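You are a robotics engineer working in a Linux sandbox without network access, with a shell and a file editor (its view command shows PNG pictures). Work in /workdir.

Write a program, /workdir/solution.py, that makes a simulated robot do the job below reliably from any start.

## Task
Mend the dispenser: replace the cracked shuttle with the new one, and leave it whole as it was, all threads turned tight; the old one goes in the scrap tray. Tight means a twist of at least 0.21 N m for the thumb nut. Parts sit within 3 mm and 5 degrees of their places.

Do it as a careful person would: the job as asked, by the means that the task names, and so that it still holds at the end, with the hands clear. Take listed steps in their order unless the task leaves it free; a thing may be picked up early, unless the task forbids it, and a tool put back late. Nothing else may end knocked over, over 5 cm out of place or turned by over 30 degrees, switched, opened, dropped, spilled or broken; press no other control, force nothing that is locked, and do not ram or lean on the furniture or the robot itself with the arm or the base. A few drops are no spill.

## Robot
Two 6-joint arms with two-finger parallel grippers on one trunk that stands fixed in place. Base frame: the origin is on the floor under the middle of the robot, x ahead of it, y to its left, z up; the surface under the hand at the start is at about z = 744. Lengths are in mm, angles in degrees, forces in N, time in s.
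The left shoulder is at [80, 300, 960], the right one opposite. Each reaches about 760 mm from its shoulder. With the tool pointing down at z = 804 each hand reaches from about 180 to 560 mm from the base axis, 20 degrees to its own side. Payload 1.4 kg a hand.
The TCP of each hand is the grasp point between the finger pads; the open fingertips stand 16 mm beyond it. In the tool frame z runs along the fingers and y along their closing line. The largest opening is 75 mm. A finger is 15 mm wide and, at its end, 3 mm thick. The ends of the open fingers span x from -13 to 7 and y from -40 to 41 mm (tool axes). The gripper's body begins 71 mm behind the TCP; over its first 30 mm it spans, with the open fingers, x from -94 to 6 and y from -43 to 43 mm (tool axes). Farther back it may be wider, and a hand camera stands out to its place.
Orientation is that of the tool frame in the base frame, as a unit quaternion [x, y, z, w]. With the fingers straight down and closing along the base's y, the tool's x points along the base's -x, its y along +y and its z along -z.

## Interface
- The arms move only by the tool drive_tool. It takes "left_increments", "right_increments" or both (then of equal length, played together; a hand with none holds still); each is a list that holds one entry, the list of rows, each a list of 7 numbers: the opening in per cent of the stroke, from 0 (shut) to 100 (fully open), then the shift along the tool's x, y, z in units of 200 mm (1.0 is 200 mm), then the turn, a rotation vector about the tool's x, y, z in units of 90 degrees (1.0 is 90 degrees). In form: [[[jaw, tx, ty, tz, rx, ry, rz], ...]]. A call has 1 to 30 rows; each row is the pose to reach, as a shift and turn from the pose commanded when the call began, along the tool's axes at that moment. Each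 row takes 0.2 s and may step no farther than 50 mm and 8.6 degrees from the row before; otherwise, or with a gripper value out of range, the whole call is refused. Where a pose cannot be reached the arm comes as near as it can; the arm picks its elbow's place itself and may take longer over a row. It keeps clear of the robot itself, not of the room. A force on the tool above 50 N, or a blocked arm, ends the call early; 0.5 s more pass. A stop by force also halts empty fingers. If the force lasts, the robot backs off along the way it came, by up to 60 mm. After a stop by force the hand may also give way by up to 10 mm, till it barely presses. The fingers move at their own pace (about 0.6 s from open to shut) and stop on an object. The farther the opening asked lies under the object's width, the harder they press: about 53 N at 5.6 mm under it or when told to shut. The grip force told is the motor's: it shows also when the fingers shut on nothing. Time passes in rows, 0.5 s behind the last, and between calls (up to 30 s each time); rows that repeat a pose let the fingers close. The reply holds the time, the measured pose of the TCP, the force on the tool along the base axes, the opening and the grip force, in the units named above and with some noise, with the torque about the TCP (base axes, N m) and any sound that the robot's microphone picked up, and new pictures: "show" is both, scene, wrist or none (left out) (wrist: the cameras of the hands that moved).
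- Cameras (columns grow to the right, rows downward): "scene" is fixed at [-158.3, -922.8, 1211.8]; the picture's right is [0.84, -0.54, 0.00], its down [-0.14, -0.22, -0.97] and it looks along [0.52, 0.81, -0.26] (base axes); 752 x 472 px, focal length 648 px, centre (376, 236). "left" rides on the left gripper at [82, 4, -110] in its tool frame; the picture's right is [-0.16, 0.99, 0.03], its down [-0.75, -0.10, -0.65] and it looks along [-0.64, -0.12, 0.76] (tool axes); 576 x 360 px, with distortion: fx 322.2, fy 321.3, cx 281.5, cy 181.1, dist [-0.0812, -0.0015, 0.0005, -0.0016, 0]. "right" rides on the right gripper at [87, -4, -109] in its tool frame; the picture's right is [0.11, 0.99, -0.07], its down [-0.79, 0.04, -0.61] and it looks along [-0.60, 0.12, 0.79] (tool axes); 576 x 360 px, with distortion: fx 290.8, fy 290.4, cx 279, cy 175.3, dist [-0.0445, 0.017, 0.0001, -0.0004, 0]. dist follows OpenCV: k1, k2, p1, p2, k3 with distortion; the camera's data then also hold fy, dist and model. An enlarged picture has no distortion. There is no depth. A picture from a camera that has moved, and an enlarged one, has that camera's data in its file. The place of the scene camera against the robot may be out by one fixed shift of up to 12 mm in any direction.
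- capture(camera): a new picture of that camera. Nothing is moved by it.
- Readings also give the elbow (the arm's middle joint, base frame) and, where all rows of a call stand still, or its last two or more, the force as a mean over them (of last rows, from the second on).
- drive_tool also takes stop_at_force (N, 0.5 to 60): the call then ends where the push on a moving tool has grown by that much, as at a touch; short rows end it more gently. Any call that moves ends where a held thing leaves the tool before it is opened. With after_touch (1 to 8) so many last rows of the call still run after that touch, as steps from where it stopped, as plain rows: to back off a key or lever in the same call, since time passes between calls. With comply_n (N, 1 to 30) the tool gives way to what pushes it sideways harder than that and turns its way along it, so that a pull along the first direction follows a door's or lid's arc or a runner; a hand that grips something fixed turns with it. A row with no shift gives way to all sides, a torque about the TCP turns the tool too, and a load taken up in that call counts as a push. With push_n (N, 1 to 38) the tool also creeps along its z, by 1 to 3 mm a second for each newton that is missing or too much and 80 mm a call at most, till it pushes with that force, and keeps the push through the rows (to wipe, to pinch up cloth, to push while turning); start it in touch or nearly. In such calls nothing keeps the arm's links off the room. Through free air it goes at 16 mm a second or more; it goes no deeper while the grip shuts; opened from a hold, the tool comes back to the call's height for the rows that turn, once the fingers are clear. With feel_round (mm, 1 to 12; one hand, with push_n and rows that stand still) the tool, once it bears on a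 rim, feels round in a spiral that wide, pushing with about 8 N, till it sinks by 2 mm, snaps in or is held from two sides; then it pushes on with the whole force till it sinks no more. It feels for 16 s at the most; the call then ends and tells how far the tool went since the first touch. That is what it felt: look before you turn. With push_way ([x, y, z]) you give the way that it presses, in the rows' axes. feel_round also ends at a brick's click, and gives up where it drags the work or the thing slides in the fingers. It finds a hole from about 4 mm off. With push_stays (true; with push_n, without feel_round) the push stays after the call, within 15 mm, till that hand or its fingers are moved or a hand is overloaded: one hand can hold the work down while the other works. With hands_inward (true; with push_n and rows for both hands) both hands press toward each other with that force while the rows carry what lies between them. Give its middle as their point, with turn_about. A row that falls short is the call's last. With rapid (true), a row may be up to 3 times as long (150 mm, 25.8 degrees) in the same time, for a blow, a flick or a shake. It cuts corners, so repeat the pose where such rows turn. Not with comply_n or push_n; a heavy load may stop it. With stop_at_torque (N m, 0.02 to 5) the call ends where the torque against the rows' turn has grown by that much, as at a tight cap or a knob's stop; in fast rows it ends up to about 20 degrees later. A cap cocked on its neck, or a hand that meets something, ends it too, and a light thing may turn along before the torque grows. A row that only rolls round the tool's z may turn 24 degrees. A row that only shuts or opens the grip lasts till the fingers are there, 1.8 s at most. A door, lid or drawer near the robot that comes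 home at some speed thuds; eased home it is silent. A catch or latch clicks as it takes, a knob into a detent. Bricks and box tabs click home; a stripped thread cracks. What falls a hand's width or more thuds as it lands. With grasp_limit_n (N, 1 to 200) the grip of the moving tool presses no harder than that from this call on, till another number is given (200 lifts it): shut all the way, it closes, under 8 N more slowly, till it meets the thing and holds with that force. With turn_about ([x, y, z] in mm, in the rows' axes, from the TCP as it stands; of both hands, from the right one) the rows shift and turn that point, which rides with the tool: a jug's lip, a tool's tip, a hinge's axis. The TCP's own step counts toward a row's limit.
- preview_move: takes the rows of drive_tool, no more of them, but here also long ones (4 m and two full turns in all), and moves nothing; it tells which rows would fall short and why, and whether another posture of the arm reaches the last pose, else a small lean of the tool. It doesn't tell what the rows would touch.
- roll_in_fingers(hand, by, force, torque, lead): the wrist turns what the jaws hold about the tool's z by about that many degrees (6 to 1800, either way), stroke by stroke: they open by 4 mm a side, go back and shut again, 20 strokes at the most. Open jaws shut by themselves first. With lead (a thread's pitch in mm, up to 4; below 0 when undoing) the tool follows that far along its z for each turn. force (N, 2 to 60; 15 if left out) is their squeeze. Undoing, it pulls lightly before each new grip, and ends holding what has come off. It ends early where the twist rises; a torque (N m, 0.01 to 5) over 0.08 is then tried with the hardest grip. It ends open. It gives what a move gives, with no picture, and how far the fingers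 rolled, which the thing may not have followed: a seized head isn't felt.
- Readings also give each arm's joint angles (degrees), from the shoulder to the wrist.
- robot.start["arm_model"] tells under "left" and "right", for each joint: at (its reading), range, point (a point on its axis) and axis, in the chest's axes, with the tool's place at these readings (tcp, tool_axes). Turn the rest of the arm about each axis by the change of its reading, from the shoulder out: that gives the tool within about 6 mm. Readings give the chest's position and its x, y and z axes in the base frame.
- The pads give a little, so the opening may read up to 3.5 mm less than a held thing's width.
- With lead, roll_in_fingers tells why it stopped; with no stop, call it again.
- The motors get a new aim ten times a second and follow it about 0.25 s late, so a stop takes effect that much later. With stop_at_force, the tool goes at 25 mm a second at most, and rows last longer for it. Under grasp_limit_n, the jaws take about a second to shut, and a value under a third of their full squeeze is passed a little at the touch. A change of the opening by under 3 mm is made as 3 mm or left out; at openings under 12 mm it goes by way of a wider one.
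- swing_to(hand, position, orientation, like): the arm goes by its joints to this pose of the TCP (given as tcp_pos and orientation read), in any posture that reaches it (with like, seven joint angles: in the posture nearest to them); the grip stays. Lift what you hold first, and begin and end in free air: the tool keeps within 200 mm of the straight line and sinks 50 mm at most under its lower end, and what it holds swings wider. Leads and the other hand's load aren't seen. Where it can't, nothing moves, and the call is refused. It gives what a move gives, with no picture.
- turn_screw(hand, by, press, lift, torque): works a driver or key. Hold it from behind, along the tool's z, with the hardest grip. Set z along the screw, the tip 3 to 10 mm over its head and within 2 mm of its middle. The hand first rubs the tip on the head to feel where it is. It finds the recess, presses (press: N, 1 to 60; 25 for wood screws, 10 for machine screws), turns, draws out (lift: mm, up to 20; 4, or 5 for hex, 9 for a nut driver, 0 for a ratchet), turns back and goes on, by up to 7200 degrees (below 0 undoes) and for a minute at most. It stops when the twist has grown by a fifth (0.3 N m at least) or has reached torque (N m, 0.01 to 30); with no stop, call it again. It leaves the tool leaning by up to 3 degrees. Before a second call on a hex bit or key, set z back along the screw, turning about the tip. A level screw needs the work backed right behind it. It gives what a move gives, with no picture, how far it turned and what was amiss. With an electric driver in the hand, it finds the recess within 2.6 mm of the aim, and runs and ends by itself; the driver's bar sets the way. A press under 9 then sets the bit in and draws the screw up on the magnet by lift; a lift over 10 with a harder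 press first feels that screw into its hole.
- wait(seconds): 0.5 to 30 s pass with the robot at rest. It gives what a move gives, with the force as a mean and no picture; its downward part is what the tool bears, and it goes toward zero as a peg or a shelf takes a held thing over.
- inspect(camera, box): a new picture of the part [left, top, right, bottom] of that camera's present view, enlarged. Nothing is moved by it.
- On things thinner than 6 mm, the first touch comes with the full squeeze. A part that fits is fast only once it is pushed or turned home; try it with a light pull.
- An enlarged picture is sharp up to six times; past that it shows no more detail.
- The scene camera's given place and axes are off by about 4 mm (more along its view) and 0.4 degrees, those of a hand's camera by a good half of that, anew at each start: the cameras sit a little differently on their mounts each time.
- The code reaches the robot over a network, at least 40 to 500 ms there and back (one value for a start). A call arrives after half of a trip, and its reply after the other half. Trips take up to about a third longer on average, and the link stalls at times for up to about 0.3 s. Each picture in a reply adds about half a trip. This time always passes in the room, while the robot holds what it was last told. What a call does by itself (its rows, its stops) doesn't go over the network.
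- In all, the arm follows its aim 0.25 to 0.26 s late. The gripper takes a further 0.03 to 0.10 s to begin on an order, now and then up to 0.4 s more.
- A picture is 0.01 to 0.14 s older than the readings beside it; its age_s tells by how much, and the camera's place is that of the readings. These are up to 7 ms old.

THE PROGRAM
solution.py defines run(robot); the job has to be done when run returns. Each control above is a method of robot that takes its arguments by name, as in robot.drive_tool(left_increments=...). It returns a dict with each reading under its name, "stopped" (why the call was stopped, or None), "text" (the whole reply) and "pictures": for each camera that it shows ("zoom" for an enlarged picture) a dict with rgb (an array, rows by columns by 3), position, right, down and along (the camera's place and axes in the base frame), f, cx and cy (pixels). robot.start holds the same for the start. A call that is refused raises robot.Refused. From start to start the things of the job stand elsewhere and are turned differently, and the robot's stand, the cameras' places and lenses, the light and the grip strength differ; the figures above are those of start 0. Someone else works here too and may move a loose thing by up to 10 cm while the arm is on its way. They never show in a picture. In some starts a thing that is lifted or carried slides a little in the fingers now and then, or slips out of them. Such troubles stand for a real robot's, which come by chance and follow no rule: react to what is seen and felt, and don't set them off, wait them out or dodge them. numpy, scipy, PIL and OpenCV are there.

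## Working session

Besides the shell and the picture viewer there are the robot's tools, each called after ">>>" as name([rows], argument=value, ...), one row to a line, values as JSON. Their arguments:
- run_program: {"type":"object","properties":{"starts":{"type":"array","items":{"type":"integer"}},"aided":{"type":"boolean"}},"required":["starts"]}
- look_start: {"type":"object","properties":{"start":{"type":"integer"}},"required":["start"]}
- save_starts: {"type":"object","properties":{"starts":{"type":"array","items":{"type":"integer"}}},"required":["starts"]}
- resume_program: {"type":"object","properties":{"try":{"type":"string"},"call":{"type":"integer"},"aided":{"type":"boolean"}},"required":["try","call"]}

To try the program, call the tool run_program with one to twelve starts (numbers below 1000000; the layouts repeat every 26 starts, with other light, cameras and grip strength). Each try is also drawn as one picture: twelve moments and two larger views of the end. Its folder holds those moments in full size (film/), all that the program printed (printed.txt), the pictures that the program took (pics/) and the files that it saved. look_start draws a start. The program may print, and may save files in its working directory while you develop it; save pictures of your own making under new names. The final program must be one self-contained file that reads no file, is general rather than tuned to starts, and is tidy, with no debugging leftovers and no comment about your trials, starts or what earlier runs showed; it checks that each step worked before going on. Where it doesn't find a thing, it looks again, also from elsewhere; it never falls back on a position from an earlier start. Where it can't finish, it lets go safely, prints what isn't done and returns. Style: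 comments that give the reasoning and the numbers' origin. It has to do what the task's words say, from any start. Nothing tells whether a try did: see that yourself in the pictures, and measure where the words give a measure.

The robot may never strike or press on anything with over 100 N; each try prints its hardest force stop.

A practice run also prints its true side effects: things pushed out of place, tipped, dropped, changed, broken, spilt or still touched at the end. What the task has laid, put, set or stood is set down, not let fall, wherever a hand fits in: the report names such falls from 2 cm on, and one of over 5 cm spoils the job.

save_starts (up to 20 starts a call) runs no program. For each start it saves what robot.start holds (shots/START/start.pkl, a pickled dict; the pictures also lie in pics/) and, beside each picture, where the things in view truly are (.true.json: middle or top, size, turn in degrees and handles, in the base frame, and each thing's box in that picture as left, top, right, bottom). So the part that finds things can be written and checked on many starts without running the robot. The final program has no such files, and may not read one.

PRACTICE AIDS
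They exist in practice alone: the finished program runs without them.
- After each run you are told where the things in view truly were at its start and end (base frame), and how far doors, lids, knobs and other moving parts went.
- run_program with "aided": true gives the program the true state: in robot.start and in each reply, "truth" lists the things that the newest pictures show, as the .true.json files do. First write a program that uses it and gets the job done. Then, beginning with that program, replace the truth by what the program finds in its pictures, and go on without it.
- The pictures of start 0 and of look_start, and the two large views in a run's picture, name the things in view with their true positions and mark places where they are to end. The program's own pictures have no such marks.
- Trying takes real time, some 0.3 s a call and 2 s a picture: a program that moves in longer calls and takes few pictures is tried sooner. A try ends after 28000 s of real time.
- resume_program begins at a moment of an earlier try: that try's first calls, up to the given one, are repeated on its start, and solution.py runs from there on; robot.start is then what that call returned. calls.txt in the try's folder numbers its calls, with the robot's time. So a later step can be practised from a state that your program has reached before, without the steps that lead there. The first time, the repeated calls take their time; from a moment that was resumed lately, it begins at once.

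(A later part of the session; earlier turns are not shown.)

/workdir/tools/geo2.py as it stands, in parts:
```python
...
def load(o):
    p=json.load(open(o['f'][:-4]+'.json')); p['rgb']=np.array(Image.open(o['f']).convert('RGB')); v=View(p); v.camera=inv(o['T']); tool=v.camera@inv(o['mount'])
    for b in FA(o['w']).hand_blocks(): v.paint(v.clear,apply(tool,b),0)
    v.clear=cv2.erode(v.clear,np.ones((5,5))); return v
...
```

```bash
cd /workdir && cat lib/d_arm.py lib/debug.py tools/build.py
```

```text
# ---------------------------------------------------------------------------
# An arm with its hand and camera
# ---------------------------------------------------------------------------

STROKE = 75.
# A finger's outline as its own camera sees it (tool axes, y counted from the pad): up the outer
# edge, over the tip and down the pad's far edge.
FINGER = np.array([[6, 19.85, -42], [5.95, 7.45, -12.4], [5.85, 2.6, 15], [5, 0.15, 15.15],
                   [-5, 0, 14.8], [-17.15, 0, 1.3], [-34.6, 1.2, -17.9], [-53, 2.2, -39.9]])
# The same finger as three convex blocks, each between two cross-sections (z, far x, thickness).
FINGER_SECTIONS = [(15.5, -5, 2.7), (-12.4, -30, 7.5), (-48, -60, 23), (-72, -92, 27)]
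# The corner of the fingertip that is lowest when the hand is tilted.
TIP = np.array([6., 0., 15.5])


class Arm:
    """Moves a hand to true poses: the readings are corrected by joint offsets and by the last look."""

    def __init__(self, link, side):
        self.link, self.side = link, side
        self.linkage = Linkage(link.start, side)
        self.offsets = np.zeros(6)    # true joint angles less read ones
        self.residue = np.zeros(6)    # what the last look showed beyond that
        self.commanded = self.reading()
        self.opening = STROKE
        self.given_mount = inv(self.reading()) @ View(link.start["pictures"][side]).camera
        self.mount = self.given_mount

    def reading(self):
        state = self.link.state
        return pose(Rotation.from_quat(state[self.side + "_orientation"]).as_matrix(), state[self.side + "_tcp_pos"])

    def width(self):
        return self.link.state[self.side + "_gripper_width"]

    def angles(self):
        return self.linkage.angles(self.reading())

    def pose_at(self, q):
        return nudged(self.linkage.tool(q + self.offsets), self.residue)

    def angles_for(self, T):
        return self.linkage.angles(nudged(T, -self.residue)) - self.offsets

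    def tool(self):
        return self.pose_at(self.angles())

    def aim(self):
        """The true pose that the present command stands for."""
        return self.pose_at(self.linkage.angles(self.commanded))

    def slack(self, T):
        return self.linkage.slack(self.angles_for(T))

    def hand_blocks(self):
        """Convex blocks, in tool axes, that cover the fingers and the gripper's body."""
        half = self.width() / 2
        blocks = [np.array([[x, side * (half + y), z] for z, far, thick in pair for x in (6, far) for y in (0, thick)])
                  for side in (-1, 1) for pair in zip(FINGER_SECTIONS, FINGER_SECTIONS[1:])]
        wide = max(half + 27, 45)
        return blocks + [np.array(list(itertools.product((8, -94), (-wide, wide), (-68, -100))))]

    def play(self, postures, openings=None, **options):
        """Run through postures, one a row. Returns why the robot stopped early, or None."""
        openings = [self.opening] * len(postures) if openings is None else openings
        for first in range(0, len(postures), 30):
            poses = [self.linkage.tool(q) for q in postures[first:first + 30]]
            steps = [inv(self.commanded) @ T for T in poses]
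            rows = [np.r_[100 * opening / STROKE, step[:3, 3] / 200, rotvec(step) / 90].tolist()
                    for step, opening in zip(steps, openings[first:])]
            reply = self.link.call("drive_tool", **{self.side + "_increments": [rows]}, **options)
            self.commanded, self.opening = poses[-1], openings[first + len(rows) - 1]
            if reply["stopped"]:
                self.commanded = self.reading()
                return reply["stopped"]
        return None

    def line(self, start, goal, step=25., turn=7.):
        """Postures along a straight line, one for each row."""
        way = offset(start, goal)
        count = max(1, math.ceil(max(norm(way[:3]) / step, norm(way[3:]) / turn)))
        return [self.angles_for(nudged(start, way * k / count)) for k in range(1, count + 1)]

    def move(self, goal, step=25., rest=0, **options):
        postures = self.line(self.aim(), goal, step)
        return self.play(postures + postures[-1:] * rest, **options)

    def grip(self, opening, **options):
        self.opening = opening
        self.play([self.linkage.angles(self.commanded)], **options)
        return self.width()

    def picture(self, around=None, span=None):
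        """A picture of the hand's camera; enlarged to a height of `span` mm around a point if given."""
        camera = self.tool() @ self.mount
        if around is None:
            view = View(self.link.call("capture", camera=self.side)["pictures"][self.side])
        else:
            whole = View(self.link.start["pictures"][self.side])
            whole.camera = camera
            size = np.array([whole.width, whole.height])
            part = np.clip(span * whole.focal[1] / norm(around - camera[:3, 3]) / whole.height, 1 / 6, 0.95)
            corner = np.clip(whole.project(around) - size * part / 2, 0, size * (1 - part))
            box = [int(v) for v in np.r_[corner, corner + size * part]]
            view = View(self.link.call("inspect", camera=self.side, box=box)["pictures"]["zoom"])
        view.camera = camera
        for block in self.hand_blocks():
            view.paint(view.clear, apply(self.tool(), block), 0)
        view.clear = cv2.erode(view.clear, np.ones((5, 5)))
        return view

    def learn_mount(self, shots):
        """Find where the camera truly sits on the hand, from the outline of the black fingers.

        shots: [(view, opening)]. The camera's given place is good to about 2 mm, its axes to 0.2 degrees.
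        """
        counts = (18, 12, 3, 4, 8, 10, 10)
        edge = np.repeat(np.arange(7), counts)
        spans = np.diff(FINGER, axis=0)[edge]
        points = FINGER[edge] + np.concatenate([(np.arange(n) + 0.5) / n for n in counts])[:, None] * spans
        spans /= np.linalg.norm(spans, axis=1)[:, None]
        mirror, error, share = np.array([1, -1, 1]), np.zeros(3), 0.
        for reach in (16, 12, 9, 6, 4, 3, 2, 2):
            rates, misses = [], []
            for view, opening in shots:
                placed, view.camera = view.camera, shift(*error) @ self.given_mount
                both = points + [0, opening / 2, 0]
                both = np.vstack([both, both * mirror])
                pixels, normals = view.across(both, np.vstack([spans, -spans * mirror]))
                steps, colours = view.profiles(pixels, normals, reach)
                grey = (colours.mean(2) / 16) ** 2
                # The finger's edge is the steepest rise out of the dark, going outward.
                rise = grey[:, 2:] - grey[:, :-2]
                place, height = peaks(steps[1:-1], rise * (cv2.erode(grey, np.ones((1, 9)))[:, 1:-1] < 85), 1)
                found = (height[:, 0] > 6) & (pixels > 3).all(1) & (pixels < [view.width - 4, view.height - 4]).all(1)
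                rates.append(np.stack([((view.project(both - 0.1 * e) - pixels) * normals).sum(1)
                                       for e in np.eye(3)], 1)[found] * 10)
                misses.append(place[found, 0])
                view.camera = placed
            J, miss = np.vstack(rates), np.concatenate(misses)
            weight = 3 / reach ** 2 / (1 + (miss / (0.3 * reach)) ** 2) ** 2
            error += np.linalg.solve(J.T @ (J * weight[:, None]) + np.eye(3) / 4, J.T @ (weight * miss) - error / 4)
            share = (np.abs(miss) < 0.7).sum() / (2 * len(points) * len(shots))
        log('mount', self.side, error, share)  #DBG
        self.mount = shift(*error) @ self.given_mount
        return share > 0.5


class Link:
    """The robot's controls, with the newest readings kept at hand."""

    def __init__(self, robot):
        self.robot, self.start, self.state = robot, robot.start, robot.start

    def call(self, control, **arguments):
        try:
            reply = getattr(self.robot, control)(**arguments)
        except self.robot.Refused as refusal:
            raise Trouble(f"{control} was refused: {refusal}") from refusal
        record(control, arguments, reply)  #DBG
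        if "left_tcp_pos" in reply:
            self.state = reply
        return reply
import pickle, time, io, traceback
np.set_printoptions(precision=2, suppress=True, linewidth=220)
_F = [None]; _N = [0]; _T0 = time.time()
def log(*a):
    if _F[0] is None: _F[0] = open('log.txt', 'w')
    print('   ', *[round(float(x), 2) if isinstance(x, (float, np.floating)) else x for x in a], file=_F[0]); _F[0].flush()
_REC = []
def record(control, arguments, reply):
    _N[0] += 1
    _REC.append((control, arguments, {k: v for k, v in reply.items() if k != 'pictures'}))
    if control in ('capture', 'inspect'):
        log(f"\b\b\b\b#{_N[0]} {control[:3]} {arguments['camera']}".replace('\b', '')); return
    side = 'right' if 'right_increments' in arguments or arguments.get('hand') == 'right' else 'left'
    a = ' '.join(f"{k}={v}" if 'incr' not in k else f"{len(v[0])}r" for k, v in arguments.items() if k not in ('position', 'orientation', 'hand'))
    extra = ' | '.join(l for l in reply['text'].split('\n') if not l.startswith(('left', 'right', 'chest', 'head', 'time')))
    g = lambda k: str(reply.get(side + '_' + k, '')).replace(' ', '')
    log(f"#{_N[0]} {control[:5]} {side[0].upper()} {a} t{reply['time_s']} p{g('tcp_pos')} F{g('mean force') or g('ft_force')} M{g('ft_torque')} w{g('gripper_width')} g{g('grip_force')} {extra}")
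def dump():
    pickle.dump(_REC, open('rec.pkl', 'wb'))
def overlay(name, view, bodies, others=(), zoom=2):
    im = cv2.resize(view.rgb, None, fx=zoom, fy=zoom, interpolation=cv2.INTER_CUBIC)
    if bodies:
        for u, v in outline(view, bodies, others, 2.)[1]:
            x, y = int((u + .5) * zoom), int((v + .5) * zoom); im[y, x - 1:x + 1] = (0, 255, 0)
    cv2.imwrite(f'o{_N[0]:04d}_{name}.jpg', im[::-1, ::-1, ::-1], [cv2.IMWRITE_JPEG_QUALITY, 88])
def truth_pose(th):
    d = {t['name']: t for t in th if 'centre' in t}; b = d['dispenser base']
    k = (sum(b['size']) + d['top plate']['size'][0]) / (134 + 163 + 164 + 126)
    c = d['top plate']['centre']
    return upright([c[0], c[1], b['foot_top_z'][0]], b['yaw']), k
def truly(link, *names):
    if 'truth' in link.start:
        r = link.call('capture', camera='scene')
        log('TRUTH', [(t['name'], t['centre'], t['yaw'], t['tilt']) for t in r['truth'] if t['name'] in names and 'centre' in t])

def checkpoint(job, name):
    link = job.link; robot, start, state = link.robot, link.start, link.state
    link.robot = None; link.state = {k: v for k, v in state.items() if k != 'pictures'}
    class P(pickle.Pickler):
        def persistent_id(s, o): return o.__name__ if isinstance(o, type) and globals().get(o.__name__) is o and o.__module__ == Link.__module__ else None
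    with open(f'ck_{name}.pkl', 'wb') as f: P(f).dump((_N[0], job))
    link.robot, link.state = robot, state; log('CHECKPOINT', name, 'call', _N[0], 'real', time.time() - _T0)
def restore(robot, path):
    class U(pickle.Unpickler):
        def persistent_load(s, n): return globals()[n]
    _N[0], job = U(open(path, 'rb')).load(); job.link.robot = robot
    if 'left_tcp_pos' in robot.start: job.link.state = robot.start
    return job
import sys,glob,re
# build.py final | build.py dev [extra files]
mode=sys.argv[1]; files=sorted(glob.glob('/workdir/lib/[0a-z]_*.py'))
parts=[open(f).read().strip('\n') for f in files]
if mode=='final':
    parts=['\n'.join(l for l in p.split('\n') if '#DBG' not in l) for p in parts]
else:
    parts+= [open('/workdir/lib/debug.py').read()]+[open(f).read() for f in sys.argv[2:]]
out='\n\n\n'.join(parts)+'\n'
out=out.replace('"""\n\n\nimport','"""\n\nimport')
open('/workdir/solution.py' if mode!='mod' else '/workdir/tools/sol.py','w').write(out)
```

```bash
cd /workdir && cat src/e5.py src/e5m.py
```

```text
def dither(q,amp=1.,n=6):
    a=np.array([.9,1.,-1.4,1.,1.,1.])*amp
    return [q+a*(-1)**k*(1-k/n) for k in range(n)]+[q]
def tip_pose(p,h,tilt):
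    R=hand_axes(h,tilt); return pose(R,np.asarray(p,float)-R@TIP)
class Rig:
    def __init__(s, robot):
        s.link=Link(robot); s.L=Arm(s.link,'left'); s.R=Arm(s.link,'right'); s.O,s.k=truth_pose(robot.start['truth']); s.parts=Parts(s.k); s.obs=[]
        s.nuts=[shift(x,0,s.parts.nut_seat) for x in s.parts.rod_x]; s.stack=np.eye(4); s.sh=shift(z=s.parts.channel_floor); s.up=False; s.shin=True; s.held=None
        s.yaw=bearing(s.O[:3,0])
    def stackb(s):
        p=s.parts; return [(p.guide,s.stack),(p.tube,s.stack),(p.top,s.stack)]
    def bodies(s):
        p=s.parts; return [(p.base,np.eye(4))]+([] if s.up else s.stackb())+([(p.shuttle,s.sh)] if s.shin and not s.up else [])
    def others(s):
        o=[(s.parts.nut,s.O@s.stack@N) for N in s.nuts if N is not None]
        if s.up: o+=[(b,s.O@P) for b,P in s.stackb()]+([(s.parts.shuttle,s.O@s.sh)] if s.shin else [])
        if s.held: o.append((s.held[1],s.held[0].tool()@s.held[2]))
        return o
    def look(s,A,reach=0,name=None):
        v=A.picture(); T=s.O
        if reach:
            a,b=slide(v,[(b,T@P) for b,P in s.bodies()],s.others(),reach); r=v.rays([a,b]); T=nudged(T,np.r_[0,0,0,np.degrees(np.cross(*r))],v.camera[:3,3])
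        T,share=fit([v],s.bodies(),T,[10,10,10,4,4,4] if reach else [3,3,3,1,1,1],s.others(),A.tool()[:3,3],(10,8,6,4,3,2,1.5) if reach else (8,5,3,2,1.5))
        true=s.O@inv(T)@A.tool(); A.residue=offset(A.linkage.tool(A.angles()+A.offsets),true); v.camera=true@A.mount
        log('look',A.side,share,'res',A.residue); s.obs.append((A,A.angles(),inv(v.camera)@s.O))
        if name: overlay(name,v,[(b,s.O@P) for b,P in s.bodies()]+s.others())
        return v
    def calib(s,A):
        obs=[o for o in s.obs if o[0] is A]
        def res(x):
            m=shift(z=130)
            return np.r_[np.concatenate([offset(s.O@m,A.linkage.tool(q+x[:6])@A.mount@T@m)/[1,1,1,.2,.2,.2] for _,q,T in obs]),x/3]
        x=least_squares(res,np.zeros(6)).x; true=A.tool(); A.offsets=x[:6]; A.residue=offset(A.linkage.tool(A.angles()+A.offsets),true); log('calib',x,A.residue)
    def joint(s,A,G):
        q0=A.linkage.angles(A.commanded); q1=A.angles_for(G); n=int(np.abs(q1-q0).sum()/7+np.abs(q1-q0)[:2].sum()/8)+1
        A.play([q0+(q1-q0)*(j+1)/n for j in range(n)])
    def home(s,A):
        T=A.aim(); A.move(shift(z=max(0,min(60,s.O[2,3]+200-T[2,3])))@T)
        s.joint(A,pose(hand_axes(45 if A is s.L else -20,20),[270,480 if A is s.L else -380,980]))
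    def prepare(s,A,headings=(0,30,-30)):
        T=A.tool(); A.move(pose(T[:3,:3],[T[0,3]-20,T[1,3],max(T[2,3],970)]))
        c=apply(s.O,[0,0,150]); az=bearing(c-A.linkage.root); shots=[]
        for h in headings:
            R=hand_axes(az+h,22 if A is s.L else 40); G=pose(R,c+R@[0,0,-70]+about(2,az+h)@[-30 if A is s.L else -70,0,0])
            A.move(G)
            if not shots:
                shots=[(A.picture(),A.width()),(View(s.link.start['pictures'][A.side]),75.)]; A.learn_mount(shots)
            s.look(A,40); s.calib(A)
    def nut_hand(s,N,h,tilt=25,dz=0):
        return tip_pose(apply(s.O,N[:3,3])+about(2,h)@[-3,0,3+dz],h,tilt)
    def fit_nut(s,A,i,name=None,doubt=(.3,.3,2,.5,.5,.01)):
        N=s.O@s.nuts[i]; v=A.picture(apply(N,[0,0,5]),60); others=[(b,s.O@P) for b,P in s.bodies()]
        N,share=fit([v],[(s.parts.nut,np.eye(4))],N,doubt,others,reaches=(20,12,8,5,3,2)); s.nuts[i]=inv(s.O)@N
        log('nut',i,s.nuts[i][:3,3]-[s.parts.rod_x[i],0,s.parts.nut_seat],rotvec(s.nuts[i]),share)
        if name: overlay(name,v,[(s.parts.nut,N)]+others)
    def fit_held(s,name=None,at=(0,0,0),span=60,doubt=(2,2,2,2,2,.01),reaches=(20,12,8,5,3,2)):
        A,b,H=s.held; N=A.tool()@H; v=A.picture(apply(N,at),span); others=[(b,s.O@P) for b,P in s.bodies()]+s.others()[:-1]
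        N,share=fit([v],[(b,np.eye(4))],N,doubt,others,A.tool()[:3,3],reaches); s.held=(A,b,inv(A.tool())@N)
        log('held moved',offset(H,s.held[2]),share,'in O',(inv(s.O)@N)[:3,3],rotvec(inv(s.O)@N))
        if name: overlay(name,v,[(b,N)]+others)
        return inv(s.O)@N
    def headings(s,i):
        L=s.L; az=bearing(apply(s.O,[s.parts.rod_x[i],0,0])-L.linkage.root); N=shift(s.parts.rod_x[i],0,s.parts.nut_seat)
        hs=[h for h in range(-80,81,5) if L.slack(s.nut_hand(N,az+h,25,15))>6]; return az+hs[0],az+hs[-1]
    def square(s,i):
        h0,h1=s.headings(i); m=(h0+h1)/2
        return np.clip(min((m+wrap(s.yaw+d-m) for d in (0,180)),key=lambda h:abs(h-m)),h0,h1)
    def arc(s,N,h0,h1,dz=0,step=15,**o):
        n=int(abs(h1-h0)/step)+1; return s.L.play([s.L.angles_for(s.nut_hand(N,h,25,dz)) for h in np.linspace(h0,h1,n+1)[1:]],**o)
    def unscrew(s,i):
        L=s.L; h0,h1=s.headings(i); log('headings',h0,h1,'yaw',s.yaw)
        L.opening=42; L.move(s.nut_hand(s.nuts[i],h0,25,35)); s.look(L,15); L.move(s.nut_hand(s.nuts[i],h0),10)
        for st in range(30):
            if st%3==0: s.look(L); s.fit_nut(L,i); s.nuts[i]=shift(s.parts.rod_x[i],0,s.nuts[i][2,3]); L.move(s.nut_hand(s.nuts[i],h0))
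            L.grip(0); s.arc(s.nuts[i],h0,h1,rapid=True); s.nuts[i][2,3]+=(h1-h0)/360; z=s.nuts[i][2,3]-s.parts.nut_seat
            if z>4.3:
                z0=L.reading()[2,3]; H=inv(L.tool())@s.O@s.nuts[i]; L.move(s.nut_hand(s.nuts[i],h1,25,14),rest=1); log('PULL',z,L.reading()[2,3]-z0)
                if L.reading()[2,3]-z0>4: s.held=(L,s.parts.nut,H); s.nuts[i]=None; return
                L.move(s.nut_hand(s.nuts[i],h1,25,0))
            L.grip(42); s.arc(s.nuts[i],h1,h0,1,rapid=True)
        raise Trouble('nut')
    def carry(s,N,h):
        A,b,H=s.held; R=hand_axes(h,25); return pose(R,apply(s.O,N[:3,3])-R@H[:3,3])
    def park(s,i):
        L=s.L; L.move(shift(z=12)@L.aim()); h=s.square(i); P=shift(np.sign(s.parts.rod_x[i])*28*s.k,0,s.parts.nut_seat)
        L.move(s.carry(shift(z=25)@P,h)); s.look(L); s.fit_held(); L.play(dither(L.angles_for(s.carry(shift(z=22)@P,h))))
        L.move(s.carry(shift(z=-3)@P,h),5); s.look(L); s.fit_held('park'); L.grip(42); s.held=None; s.nuts[i]=P
        L.move(shift(z=40)@L.aim()); s.look(L); s.fit_nut(L,i,'parked',(3,3,.1,.1,.1,.01)); truly(s.link,'thumb nut','dispenser base')
    def roles(s): return (s.L,s.R,-1) if s.yaw>-90 else (s.R,s.L,1)
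    def guide_hand(s,back=0,up=0,tilt=58):
        e=s.roles()[2]; return s.O@tip_pose([e*(30*s.k+back),0,66.6*s.k+1.5+up],90+90*e,tilt)
    def fit_stack(s,A,name=None):
        v=s.look(A); T,share=fit([v],[(b,np.eye(4)) for b,_ in s.stackb()[:1]],s.O@s.stack,(.5,.5,3,2,2,.5),[(s.parts.base,s.O)],apply(s.O,[0,0,80])); s.stack=inv(s.O)@T
        log('STACK',apply(s.stack,[0,0,70])-[0,0,70],rotvec(s.stack),share)
        if name: overlay(name,v,[(b,s.O@P) for b,P in s.bodies()]+s.others())
    def lift(s):
        A=s.roles()[0]; A.opening=75; log('slack',A.slack(s.guide_hand(70,120)),A.slack(s.guide_hand(60,25)),A.slack(s.guide_hand()))
        s.joint(A,s.guide_hand(80,130)); A.move(s.guide_hand(55,20)); s.look(A,20,'pre'); A.move(s.guide_hand(3,6),10); s.look(A); A.play(dither(A.angles_for(s.guide_hand()),.5)); s.look(A,name='atguide')
        log('guide err',offset(s.guide_hand(),A.tool())); A.grip(0); s.look(A); z0=A.tool()[2,3]; s.up=True; up=0
        for j in range(6):
            miss=16*s.k-(apply(s.stack,[0,0,70])[2]-70)
            if abs(miss)<1: break
            up+=miss*(1 if j else .8); A.move(s.guide_hand(0,up),4,rest=1); s.stack=shift(z=A.tool()[2,3]-z0); s.fit_stack(A,'lift' if j<2 else None)
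        truly(s.link,'top plate','dispenser base')
    def lower(s):
        A=s.roles()[0]; A.move(s.guide_hand(0,-2),4,rest=1); s.stack=np.eye(4); s.fit_stack(A); A.grip(75); s.up=False; A.move(s.guide_hand(5,8)); A.move(s.guide_hand(60,25)); s.look(A,name='lowered'); A.move(s.guide_hand(80,130)); s.home(A)
    def knob_hand(s,dy=0,dz=0): return s.O@tip_pose([0,-46*s.k+dy,50*s.k+5+dz],90,44)
    def pull(s):
        A=s.roles()[1]; A.opening=60; log('slack',A.slack(s.knob_hand(-100,130)),A.slack(s.knob_hand(-110)),A.slack(s.knob_hand()))
        s.joint(A,s.knob_hand(-80,130)); A.move(s.knob_hand(-40,10)); s.look(A,20,'preknob'); A.move(s.knob_hand(-3),10); s.look(A); A.play(dither(A.angles_for(s.knob_hand()),.5)); s.look(A,name='atknob')
        log('knob err',offset(s.knob_hand(),A.tool())); A.grip(0); s.look(A); s.held=(A,s.parts.shuttle,inv(A.tool())@s.O@s.sh); s.shin=False
        for d in (30,60,85,110):
            A.move(s.knob_hand(-d,1),6); s.look(A); s.fit_held('pull',(0,20,10),90,(.7,2,2,3,.7,.7),(12,8,5,3,2))
        truly(s.link,'top plate','dispenser base','cracked shuttle')
    def push(s,dx=0):
        A=s.roles()[1]; at=lambda d,x=0,z=2: s.O@shift(x,d*s.k,50*s.k+z)@inv(s.held[2])
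        see=lambda n=None:(s.look(A),s.fit_held(n,(0,40,10),80,(.7,2,2,3,.7,.7),(12,8,5,3,2)))[1]
        fix=np.zeros(3)
        for j in range(3):
            A.play(dither(A.angles_for(at(-102,dx+fix[0],2+fix[2])))); S=see(); e=apply(S,[0,66*s.k,0])-[dx,0,50*s.k+2]; log('NOSE',e); fix-=e*.8
            if abs(e[0])<.4 and abs(e[2])<.8: fix+=e*.8; break
        A.move(at(-82,dx+fix[0],2+fix[2]),3); S=see('enter'); log('ENTER',dx,apply(S,[0,66*s.k,0]))
        return at,see,fix
def run(robot):
    try: main(robot)
    except Exception: log(traceback.format_exc()); print('crash')
    finally: dump()
def main(robot):
    g=Rig(robot); g.prepare(g.L)
    for i in (0,1): g.unscrew(i); g.park(i)
    g.home(g.L); g.prepare(g.R,(0,20,-20)); g.home(g.R); checkpoint(g,'parked')
    g.lift(); checkpoint(g,'lifted'); g.pull(); checkpoint(g,'pulled')
    A=g.roles()[1]
    for dx in (2,-1,0):
        at,see,fix=g.push(dx)
        if dx: A.move(at(-104),5)
    for d in (-50,-20,3): A.move(at(d,fix[0],1+fix[2]),5); see('in')
    A.grip(60); g.held=None; g.shin=True; A.move(g.knob_hand(-50,10)); g.look(A,name='done'); A.move(g.knob_hand(-80,130)); g.home(A); g.lower(); checkpoint(g,'lowered')
    truly(g.link,'top plate','dispenser base','cracked shuttle','thumb nut')
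```

```bash
cd /workdir && cat src/e6m.py src/e7m.py; cat tools/lg.sh tools/truth.py tools/mont.py; cat /tmp/cfg.py; nproc; free -g
```

```text
import glob
SOFT=np.degrees(1/np.array([80,80,80,10,10,10.]))/1000
SHAKE=np.array([.9,1.,-1.4,1.,1.,1.])
def give(A,q,F):
    p=A.linkage.tool(q)[:3,3]; return SOFT*(np.array([A.linkage.tool(q+.01*e)[:3,3]-p for e in np.eye(6)])@F)/math.radians(.01)
def glide(A,G,F=(0,0,0),step=4,shake=.6,tail=4,bias=0,**o):
    q0=A.linkage.angles(A.commanded); q=A.angles_for(G); q1=q+give(A,q,np.array(F,float))+bias
    T0,T1=A.linkage.tool(q0),A.linkage.tool(q1); w=offset(T0,T1); n=max(1,math.ceil(max(norm(w[:3])/step,norm(w[3:])/4)))
    qs=[A.linkage.angles(nudged(T0,w*(j+1)/n)) for j in range(n)]+[q1]*tail; amp=[shake]*n+[shake*(1-(j+1)/tail) for j in range(tail)]
    A.play([x+SHAKE*a*(-1)**(len(qs)-j) for j,(x,a) in enumerate(zip(qs,amp))],rapid=True,**o); log('  glide err',offset(G,A.tool()),'dq',q1-A.angles()); return q-A.angles()
class Rig2(Rig):
    def bodies(s):
        p=s.parts; return [(p.base,np.eye(4))]+([] if s.up else s.stackb())+([(p.shuttle,s.sh)] if s.shin else [])
    def others(s):
        o=[(s.parts.nut,s.O@s.stack@N) for N in s.nuts if N is not None]
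        if s.up: o+=[(b,s.O@P) for b,P in s.stackb()]
        if s.held: o.append((s.held[1],s.held[0].tool()@s.held[2]))
        return o
    def look(s,A,reach=0,name=None):
        v=A.picture(); T,share=search([v],s.bodies(),s.O,[5,5,5,1,1,1.5],s.others(),A.tool()[:3,3])
        true=s.O@inv(T)@A.tool(); A.residue=offset(A.linkage.tool(A.angles()+A.offsets),true); v.camera=true@A.mount
        log('look',A.side,share,'res',A.residue)
        if name: overlay(name,v,[(b,s.O@P) for b,P in s.bodies()]+s.others())
        return v
    def guide_hand(s,back=0,up=0,tilt=61):
        e=s.roles()[2]; return s.O@tip_pose([e*(40*s.k+back),0,66.6*s.k+1+up],90+90*e,tilt)
    def knob_hand(s,dy=0,dz=0): return s.O@tip_pose([0,-50*s.k+dy,50*s.k+4+dz],90,38)
    def lift(s):
        A=s.roles()[0]; A.opening=72
        s.joint(A,s.guide_hand(70,130)); A.move(s.guide_hand(45,20)); s.look(A); glide(A,s.guide_hand(0,4),step=12,shake=.8); s.look(A); glide(A,s.guide_hand(),shake=.7)
        A.grip(0); s.look(A,name='atguide'); s.anchor=A.tool(); log('anchor err',offset(s.guide_hand(),s.anchor)); s.up=True; s.F=2.; G=shift(z=16*s.k)@s.anchor
        for j in range(6):
            glide(A,G,(0,0,s.F),shake=.7); miss=G[2,3]-A.tool()[2,3]; log('LIFT',s.F,miss)
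            if abs(miss)<.8: break
            s.F+=.17*miss
        s.stack=shift(z=A.tool()[2,3]-s.anchor[2,3]); s.fit_stack(A,'lift')
    def lower(s):
        A=s.roles()[0]; s.fit_stack(A); glide(A,shift(z=-apply(s.stack,[0,0,70])[2]+70)@A.tool(),(0,0,0.5),shake=.7); A.grip(72); s.up=False; s.stack=np.eye(4); A.move(s.guide_hand(5,8)); A.move(s.guide_hand(50,25)); s.look(A,name='lowered'); A.move(s.guide_hand(70,130)); s.home(A)
    def see_shuttle(s,name=None):
        Hd,A=s.roles(); v1=s.look(A); _,b,H=s.held; N=A.tool()@H; others=[(b_,s.O@P) for b_,P in s.bodies()]+s.others()[:-1]; v2=s.look(Hd)
        for blk in A.hand_blocks(): v2.paint(v2.clear,apply(A.tool(),blk),0)
        v2.clear=cv2.erode(v2.clear,np.ones((3,3)))
        for nm,vs in(('own',[v1]),('holder',[v2]),('both',[v1,v2])):
            M,share=fit(vs,[(b,np.eye(4))],N,(.7,2,2,3,.7,.7),others,A.tool()[:3,3]); S=inv(s.O)@M; log('   SH',nm,share,'nose',apply(S,[0,66*s.k,0])-[0,-26*s.k,50*s.k],rotvec(S),'inhand',offset(H,inv(A.tool())@M))
        s.held=(A,b,inv(A.tool())@M)
        if name: overlay(name+'A',v1,[(b,M)]+others); overlay(name+'B',v2,[(b,M)]+others)
        return S
    def pull(s):
        A=s.roles()[1]; A.opening=50
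        s.joint(A,s.knob_hand(-80,130)); A.move(s.knob_hand(-35,10)); s.look(A); glide(A,s.knob_hand(),step=10,shake=.8); s.look(A,name='atknob'); log('knob err',offset(s.knob_hand(),A.tool()))
        A.grip(0); s.look(A); s.held=(A,s.parts.shuttle,inv(A.tool())@s.O@s.sh); s.shin=False; T=A.tool()
        glide(A,shift(*(s.O[:3,1]*-102*s.k))@T,(0,0,.6),step=8); s.see_shuttle('out')
    def push(s,dx):
        A=s.roles()[1]; at=lambda d,x=0,z=2: s.O@shift(x,d*s.k,50*s.k+z)@inv(s.held[2]); F=(0,0,.8)
        for j in range(3):
            dq=glide(A,at(-100,dx),F,shake=1,tail=6,bias=s.bias); S=s.see_shuttle(); e=apply(S,[0,66*s.k,0])-[dx,0,50*s.k+2]; log('NOSE',e)
            if abs(e[0])<.6 and abs(e[2])<1: break
            s.bias=s.bias+.8*dq
        glide(A,at(-78,dx),F,step=3,bias=s.bias); S=s.see_shuttle('enter'); log('ENTER',dx,apply(S,[0,66*s.k,0])-[0,-26*s.k,50*s.k]); return at
    def pick_nut(s,i):
        L=s.L; h=s.square(i); L.opening=42; s.joint(L,s.nut_hand(s.nuts[i],h,25,45)); s.look(L); s.fit_nut(L,i,None,(3,3,.1,.1,.1,.01)); glide(L,s.nut_hand(s.nuts[i],h),step=12,shake=.8)
        L.grip(0); s.held=(L,s.parts.nut,inv(L.tool())@s.O@s.nuts[i]); s.nuts[i]=None; L.move(shift(z=28)@L.aim()); return h
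    def see_nut(s,i,name=None):
        L=s.L; s.look(L); A,b,H=s.held; N=A.tool()@H; R=s.O@shift(s.parts.rod_x[i],0,s.parts.rod_top); v=A.picture(R[:3,3],55); bs=[(b_,s.O@P) for b_,P in s.bodies()]
        N,share=fit([v],[(b,np.eye(4))],N,(2,2,2,1,1,.01),bs+s.others()[:-1],N[:3,3],(20,12,8,5,3,2)); s.held=(A,b,inv(A.tool())@N)
        rod=Body([Prism(disc(3),-11.4,0)],s.k); R2,sh2=fit([v],[(rod,np.eye(4))],R,(1,1,.05,.01,.01,.01),[(b,N)]+s.others()[:-1],None,(8,5,3,2)); ax=about(2,-bearing(L.tool()[:3,2]))
        log('NUT rel rod (fwd,left,up)',ax@(N[:3,3]-R[:3,3]),'tilt',ax@N[:3,2]*57.3,share,'rod',ax@(R2[:3,3]-R[:3,3]),sh2,'inhand',s.held[2][:3,3])
        if name: overlay(name,v,[(b,N),(rod,R2)])
        return N[2,3]-R[2,3]
    def put_nut(s,i,h,off):
        L=s.L; at=lambda z: shift(*(about(2,h)@[*off,0]))@s.carry(shift(s.parts.rod_x[i],0,s.parts.rod_top+z),h); F=(0,0,.45)
        glide(L,at(5),F,8,1,6); s.see_nut(i); glide(L,at(2),F,8,.8,5); s.see_nut(i,'hover'); glide(L,at(-6),(0,0,-1),2,.5); z=s.see_nut(i,'down'); log('PUT',off,z)
        return z<-2
def run(robot):
    try: main(robot)
    except Exception: log(traceback.format_exc()); print('crash')
    finally: dump()
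def main(robot):
    g=restore(robot,CK); g.__class__=Rig2; g.bias=np.zeros(6); L=g.L
    if 'S' in DO:
        g.lift(); g.pull(); A=g.roles()[1]; checkpoint(g,'pulled')
        for dx in (2.,0):
            at=g.push(dx)
        glide(A,at(0,0,.5),g.O[:3,1]*1.5+[0,0,.4],step=8); g.see_shuttle('in')
        A.grip(50); g.held=None; g.shin=True; A.move(g.knob_hand(-50,10)); A.move(g.knob_hand(-80,130)); g.home(A); g.lower(); checkpoint(g,'lowered')
    if 'N' in DO:
        i=0; h=g.pick_nut(i)
        for off in ((2,0),(0,1.2),(0,0),(.8,0),(-.8,0),(0,.8),(0,-.8)):
            ok=g.put_nut(i,h,off)
            if ok and max(off)<1: break
            L.move(shift(z=14)@L.aim())
        checkpoint(g,'nuton')
        h0,h1=g.headings(i); g.nuts[i]=shift(g.parts.rod_x[i],0,(inv(g.O)@L.tool()@g.held[2])[2,3]); g.held=None
        g.arc(g.nuts[i],h,h0,-3,rapid=True)
        for st in range(16):
            L.grip(42); g.arc(g.nuts[i],h0,h1,1,22,rapid=True); z=g.nuts[i][2,3]-g.parts.nut_seat
            if st in(0,1,5) or z<1.5:
                g.look(L); g.fit_nut(L,i); g.nuts[i]=shift(g.parts.rod_x[i],0,g.nuts[i][2,3]); z=g.nuts[i][2,3]-g.parts.nut_seat; L.move(g.nut_hand(g.nuts[i],h1))
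            L.grip(0)
            if z>.9: g.arc(g.nuts[i],h1,h0,-1,22,rapid=True)
            elif g.arc(g.nuts[i],h1,h0,-1,5.5,stop_at_torque=.15): break
            g.nuts[i][2,3]-=(h1-h0)/360
        log(g.link.state['text']); log(g.link.call('wait',seconds=1)['text']); h=bearing(L.tool()[:3,2]); log('heading',h,h0,h1)
        log(g.link.robot.preview_move(left_increments=[[[0,0,0,0,0,0,0]]])['text'])
        T=L.reading(); r=g.link.call('swing_to',hand='left',position=T[:3,3].tolist(),orientation=Rotation.from_matrix(T[:3,:3]).as_quat().tolist()); L.commanded=T; T=L.tool(); c=apply(g.O,g.nuts[i][:3,3])
        for a in (0,1,2,3,4,5,6,8,10,12,14,17,20,24,28):
            q=L.angles_for(nudged(T,np.r_[0,0,0,0,0,-a],c)); L.play([q]*3); log('TW',a,'turned',offset(T,L.tool())[5],'dq',q-L.angles())
            if a in(6,14): g.look(L); truly(g.link,'thumb nut','dispenser base')
SHAKE=np.array([.9,1.,-1.4,1.,1.,1.])
def run(robot):
    try: main(robot)
    except Exception: log(traceback.format_exc()); print('crash')
    finally: dump()
def main(robot):
    g=Rig(robot); out={'views':[],'settle':[]}
    for A,sg in((g.L,1),(g.R,-1)):
        T=A.tool(); A.move(pose(T[:3,:3],[T[0,3]-15,T[1,3],max(T[2,3],990)]),40); A.opening=0
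        A.move(pose(hand_axes(-15*sg,3),[320,200*sg,1030]),40); out['views'].append((A.side,A.picture(),A.width(),A.reading()))
        log('real',time.time()-_T0)
    rng=np.random.default_rng(int(g.O[0,3])); A=g.R
    G=[pose(hand_axes(40,60),[520,30,1030]),pose(hand_axes(30,25),[430,-120,960]),pose(hand_axes(-10,40),[430,-280,880])][int(g.O[0,3])%3]; A.move(G,40)
    alt=lambda amps,rep=1:[SHAKE*a*(-1)**j for j,a in enumerate(amps) for _ in range(rep)]+[0*SHAKE]
    modes={'a':alt([1,.83,.67,.5,.33,.17]),'b':alt([1.5,1.25,1,.8,.6,.4]),'c':alt([.7,.5,.35],2),'d':alt([1,1,1,.9,.8,.7,.6,.5,.4,.3])}
    for m,rows in modes.items():
        for j in range(7):
            q=A.angles_for(shift(*rng.uniform(-5,5,3))@G); q0=A.angles(); A.play([q+r for r in rows],rapid=True); out['settle'].append((m,q0,q,A.angles(),offset(A.linkage.tool(q),A.tool())))
    log('real',time.time()-_T0,'sim',g.link.state['time_s'])
    out['views']=[(s,v.__dict__|{'tone':None},w,T) for s,v,w,T in out['views']]; pickle.dump(out,open('out.pkl','wb'))
#!/bin/bash
# lg.sh run from to  (call numbers)
awk -v a=$2 -v b=$3 '/^ *#[0-9]+ /{n=substr($1,2)+0} n>=a&&n<=b' runs/$1/log.txt | grep -vE "^ *#[0-9]+ (cap|ins)" | sed 's/  */ /g' | cut -c1-${4:-170}
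import json,numpy as np
def things(s):
    seen={}
    for c in ['scene','left','right']:
        for t in json.load(open(f'/workdir/shots/{s}/pics/000_{c}.true.json'))['things']:
            if 'centre' in t: seen[(t['name'],tuple(t['centre']))]=t
    return list(seen.values())
def scale(th):
    d={t['name']:t for t in th if 'centre' in t}
    a=list(d['dispenser base']['size'])+[d['top plate']['size'][0]]
    return sum(a)/(134+163+164+126)
if __name__=='__main__':
    np.set_printoptions(precision=2,suppress=True,linewidth=200)
    acc={}
    for s in range(26):
        th=things(s); d={t['name']:t for t in th}; k=scale(th)
        b=d['dispenser base']; z0=(sum(b['foot_top_z'])/2+b['centre'][2])/2-82*k; c=np.array(d['top plate']['centre'][:2]); a=np.radians(b['yaw'])
        R=np.array([[np.cos(a),-np.sin(a)],[np.sin(a),np.cos(a)]])
        for t in th:
            if 'shirt' in t['name'] or 'leaflet' in t['name'] or 'tray' in t['name']: continue
            p=R.T@(np.array(t['centre'][:2])-c)/k
            if t['name']=='thumb nut': p[0]=abs(p[0])
            acc.setdefault(t['name'],[]).append(np.r_[np.array(t['size'])/k,p,(np.array(t['foot_top_z'])-z0)/k])
    for n,v in acc.items(): print(n,len(v),np.mean(v,0),np.std(v,0))
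import sys,glob
from PIL import Image, ImageDraw
# mont.py out cols scale files...
out,cols,sc=sys.argv[1],int(sys.argv[2]),float(sys.argv[3])
fs=sys.argv[4:]
ims=[Image.open(f).convert('RGB') for f in fs]
ims=[i.resize((int(i.width*sc),int(i.height*sc)),Image.LANCZOS) for i in ims]
w=max(i.width for i in ims);h=max(i.height for i in ims)
rows=(len(ims)+cols-1)//cols
im=Image.new('RGB',(w*cols,h*rows))
d=ImageDraw.Draw(im)
for k,i in enumerate(ims):
    im.paste(i,(w*(k%cols),h*(k//cols)))
    d.text((w*(k%cols)+3,h*(k//cols)+3),'/'.join(fs[k].split('/')[-3:]).replace('pics/',''),fill=(255,255,0))
im.save(out,quality=90)
CK='/workdir/runs/010_start23/ck_parked.pkl'; DO='SN'
2
               total        used        free      shared  buff/cache   available
Mem:               3           0           3           0           0           3
Swap:              0           0           0
```

```bash
cd /workdir && grep -h real runs/012_start*/log.txt | tr '\n' ';'; echo; ls -la --time-style=full-iso runs/012_start*/log.txt runs/012_start*/pics/00[01]*left.png | awk '{print $7,$9}'; cat > /tmp/an.py <<'E'
import pickle,glob,numpy as np
np.set_printoptions(precision=2,suppress=True,linewidth=200)
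acc={}
for f in sorted(glob.glob('/workdir/runs/012_start*/out.pkl')):
    o=pickle.load(open(f,'rb'))
    for m,q0,q,qr,e in o['settle']:
        key=(int(round(o['settle'][0][2][2]/15)),m)
        acc.setdefault(key,[]).append(np.r_[qr-q,e[:3],q])
for k in sorted(acc):
    a=np.array(acc[k]); print(k,len(a),'mean',a[:,:9].mean(0),'sd',a[:,:9].std(0)); 
    if k[1]=='d': print('   q',a[:,9:].mean(0))
E
python3 /tmp/an.py
```

```text
    real 1.55;    real 3.41;    real 38.21 sim 67.8;    real 2.08;    real 4.12;    real 38.7 sim 68.8;    real 2.27;    real 4.55;    real 43.35 sim 75.6;    real 1.96;    real 4.16;    real 40.57 sim 70.2;    real 2.17;    real 4.43;    real 41.35 sim 72.2;    real 2.35;    real 4.71;    real 42.54 sim 77.7;    real 2.0;    real 4.44;    real 42.75 sim 73.9;    real 2.03;    real 4.07;    real 38.15 sim 69.2;    real 1.71;    real 3.5;    real 40.03 sim 71.6;    real 1.84;    real 4.18;    real 39.58 sim 68.2;
02:12:58.877199352 runs/012_start1/log.txt
00:00:00.000000000 runs/012_start1/pics/000_left.png
02:13:47.976887650 runs/012_start12/log.txt
00:00:00.000000000 runs/012_start12/pics/000_left.png
02:13:02.000885710 runs/012_start13/log.txt
00:00:00.000000000 runs/012_start13/pics/000_left.png
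02:13:24.308886651 runs/012_start14/log.txt
00:00:00.000000000 runs/012_start14/pics/000_left.png
02:13:25.984886722 runs/012_start17/log.txt
00:00:00.000000000 runs/012_start17/pics/000_left.png
02:13:03.024885754 runs/012_start2/log.txt
00:00:00.000000000 runs/012_start2/pics/000_left.png
02:13:25.113113418 runs/012_start24/log.txt
00:00:00.000000000 runs/012_start24/pics/000_left.png
02:13:42.970174400 runs/012_start5/log.txt
00:00:00.000000000 runs/012_start5/pics/000_left.png
02:13:00.036885628 runs/012_start6/log.txt
00:00:00.000000000 runs/012_start6/pics/000_left.png
02:13:22.988926278 runs/012_start9/log.txt
00:00:00.000000000 runs/012_start9/pics/000_left.png
(4, 'a') 14 mean [ 0.06 -0.04  0.17  0.01  0.07 -0.   -0.72  0.01 -0.98] sd [0.06 0.17 0.22 0.17 0.12 0.07 0.52 0.5  1.11]
(4, 'b') 14 mean [ 0.07  0.05  0.14 -0.03  0.02 -0.08 -0.56  0.3  -1.5 ] sd [0.07 0.18 0.34 0.28 0.15 0.1  0.71 0.54 1.24]
(4, 'c') 14 mean [ 0.02  0.07 -0.11  0.2   0.07  0.03 -0.13 -0.08 -0.46] sd [0.1  0.22 0.4  0.25 0.14 0.11 0.98 0.85 1.23]
(4, 'd') 14 mean [ 0.03  0.02  0.06  0.07  0.06 -0.06 -0.35 -0.13 -0.88] sd [0.1  0.18 0.22 0.14 0.15 0.08 0.79 0.49 0.88]
   q [34.5  23.89 69.03 27.2  -4.76 -2.76]
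(5, 'a') 28 mean [ 0.06  0.05  0.08 -0.01  0.06 -0.02 -0.39  0.18 -0.91] sd [0.07 0.16 0.27 0.25 0.1  0.13 0.73 0.5  0.94]
(5, 'b') 28 mean [ 0.04  0.12 -0.01  0.03  0.01 -0.05 -0.15  0.2  -0.93] sd [0.1  0.13 0.25 0.24 0.09 0.13 0.56 0.71 0.73]
(5, 'c') 28 mean [ 0.05  0.05 -0.05  0.14  0.13  0.13 -0.36 -0.08 -0.32] sd [0.09 0.12 0.28 0.25 0.15 0.11 0.7  0.52 1.02]
(5, 'd') 28 mean [ 0.04  0.02  0.06  0.02  0.01 -0.01 -0.41  0.12 -0.57] sd [0.08 0.08 0.18 0.2  0.08 0.11 0.4  0.48 0.82]
   q [27.89 18.93 74.4  53.   -2.57 -3.6 ]
(8, 'a') 28 mean [ 0.06  0.05  0.06  0.01  0.01  0.03 -0.46  0.31 -0.65] sd [0.11 0.1  0.11 0.17 0.18 0.11 0.42 0.43 0.43]
(8, 'b') 28 mean [ 0.04  0.03  0.09 -0.01 -0.02 -0.01 -0.55  0.28 -0.7 ] sd [0.09 0.07 0.11 0.15 0.14 0.11 0.44 0.46 0.43]
(8, 'c') 28 mean [ 0.04  0.    0.02  0.13  0.04  0.12 -0.58  0.17 -0.37] sd [0.1  0.1  0.18 0.26 0.16 0.17 0.57 0.51 0.52]
(8, 'd') 28 mean [ 0.03  0.04 -0.    0.08 -0.03  0.04 -0.36  0.28 -0.43] sd [0.12 0.1  0.12 0.16 0.16 0.09 0.44 0.58 0.37]
   q [  6.12   3.88 117.28  19.97  10.28  12.49]
```

```bash
cd /workdir && ls runs/012_start1/pics; python3 - <<'E'
import pickle,glob,numpy as np,cv2
ims=[]
for s in (1,2,5,6,9,12,13,14,17,24):
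    o=pickle.load(open(f'/workdir/runs/012_start{s}/out.pkl','rb'))
    row=np.hstack([v[1]['rgb'][::-1,::-1] for v in o['views']]).copy()
    cv2.putText(row,str(s),(5,25),0,0.9,(255,255,0),2)
    ims.append(cv2.resize(row,None,fx=.75,fy=.75,interpolation=cv2.INTER_AREA))
im=np.vstack([np.hstack(ims[i:i+2]) for i in range(0,10,2)])
cv2.imwrite('/tmp/m.jpg',im[:,:,::-1])
E
```

```text
000_left.json
000_left.png
000_right.json
000_right.png
000_scene.json
000_scene.png
003_left.json
003_left.png
006_right.json
006_right.png
```

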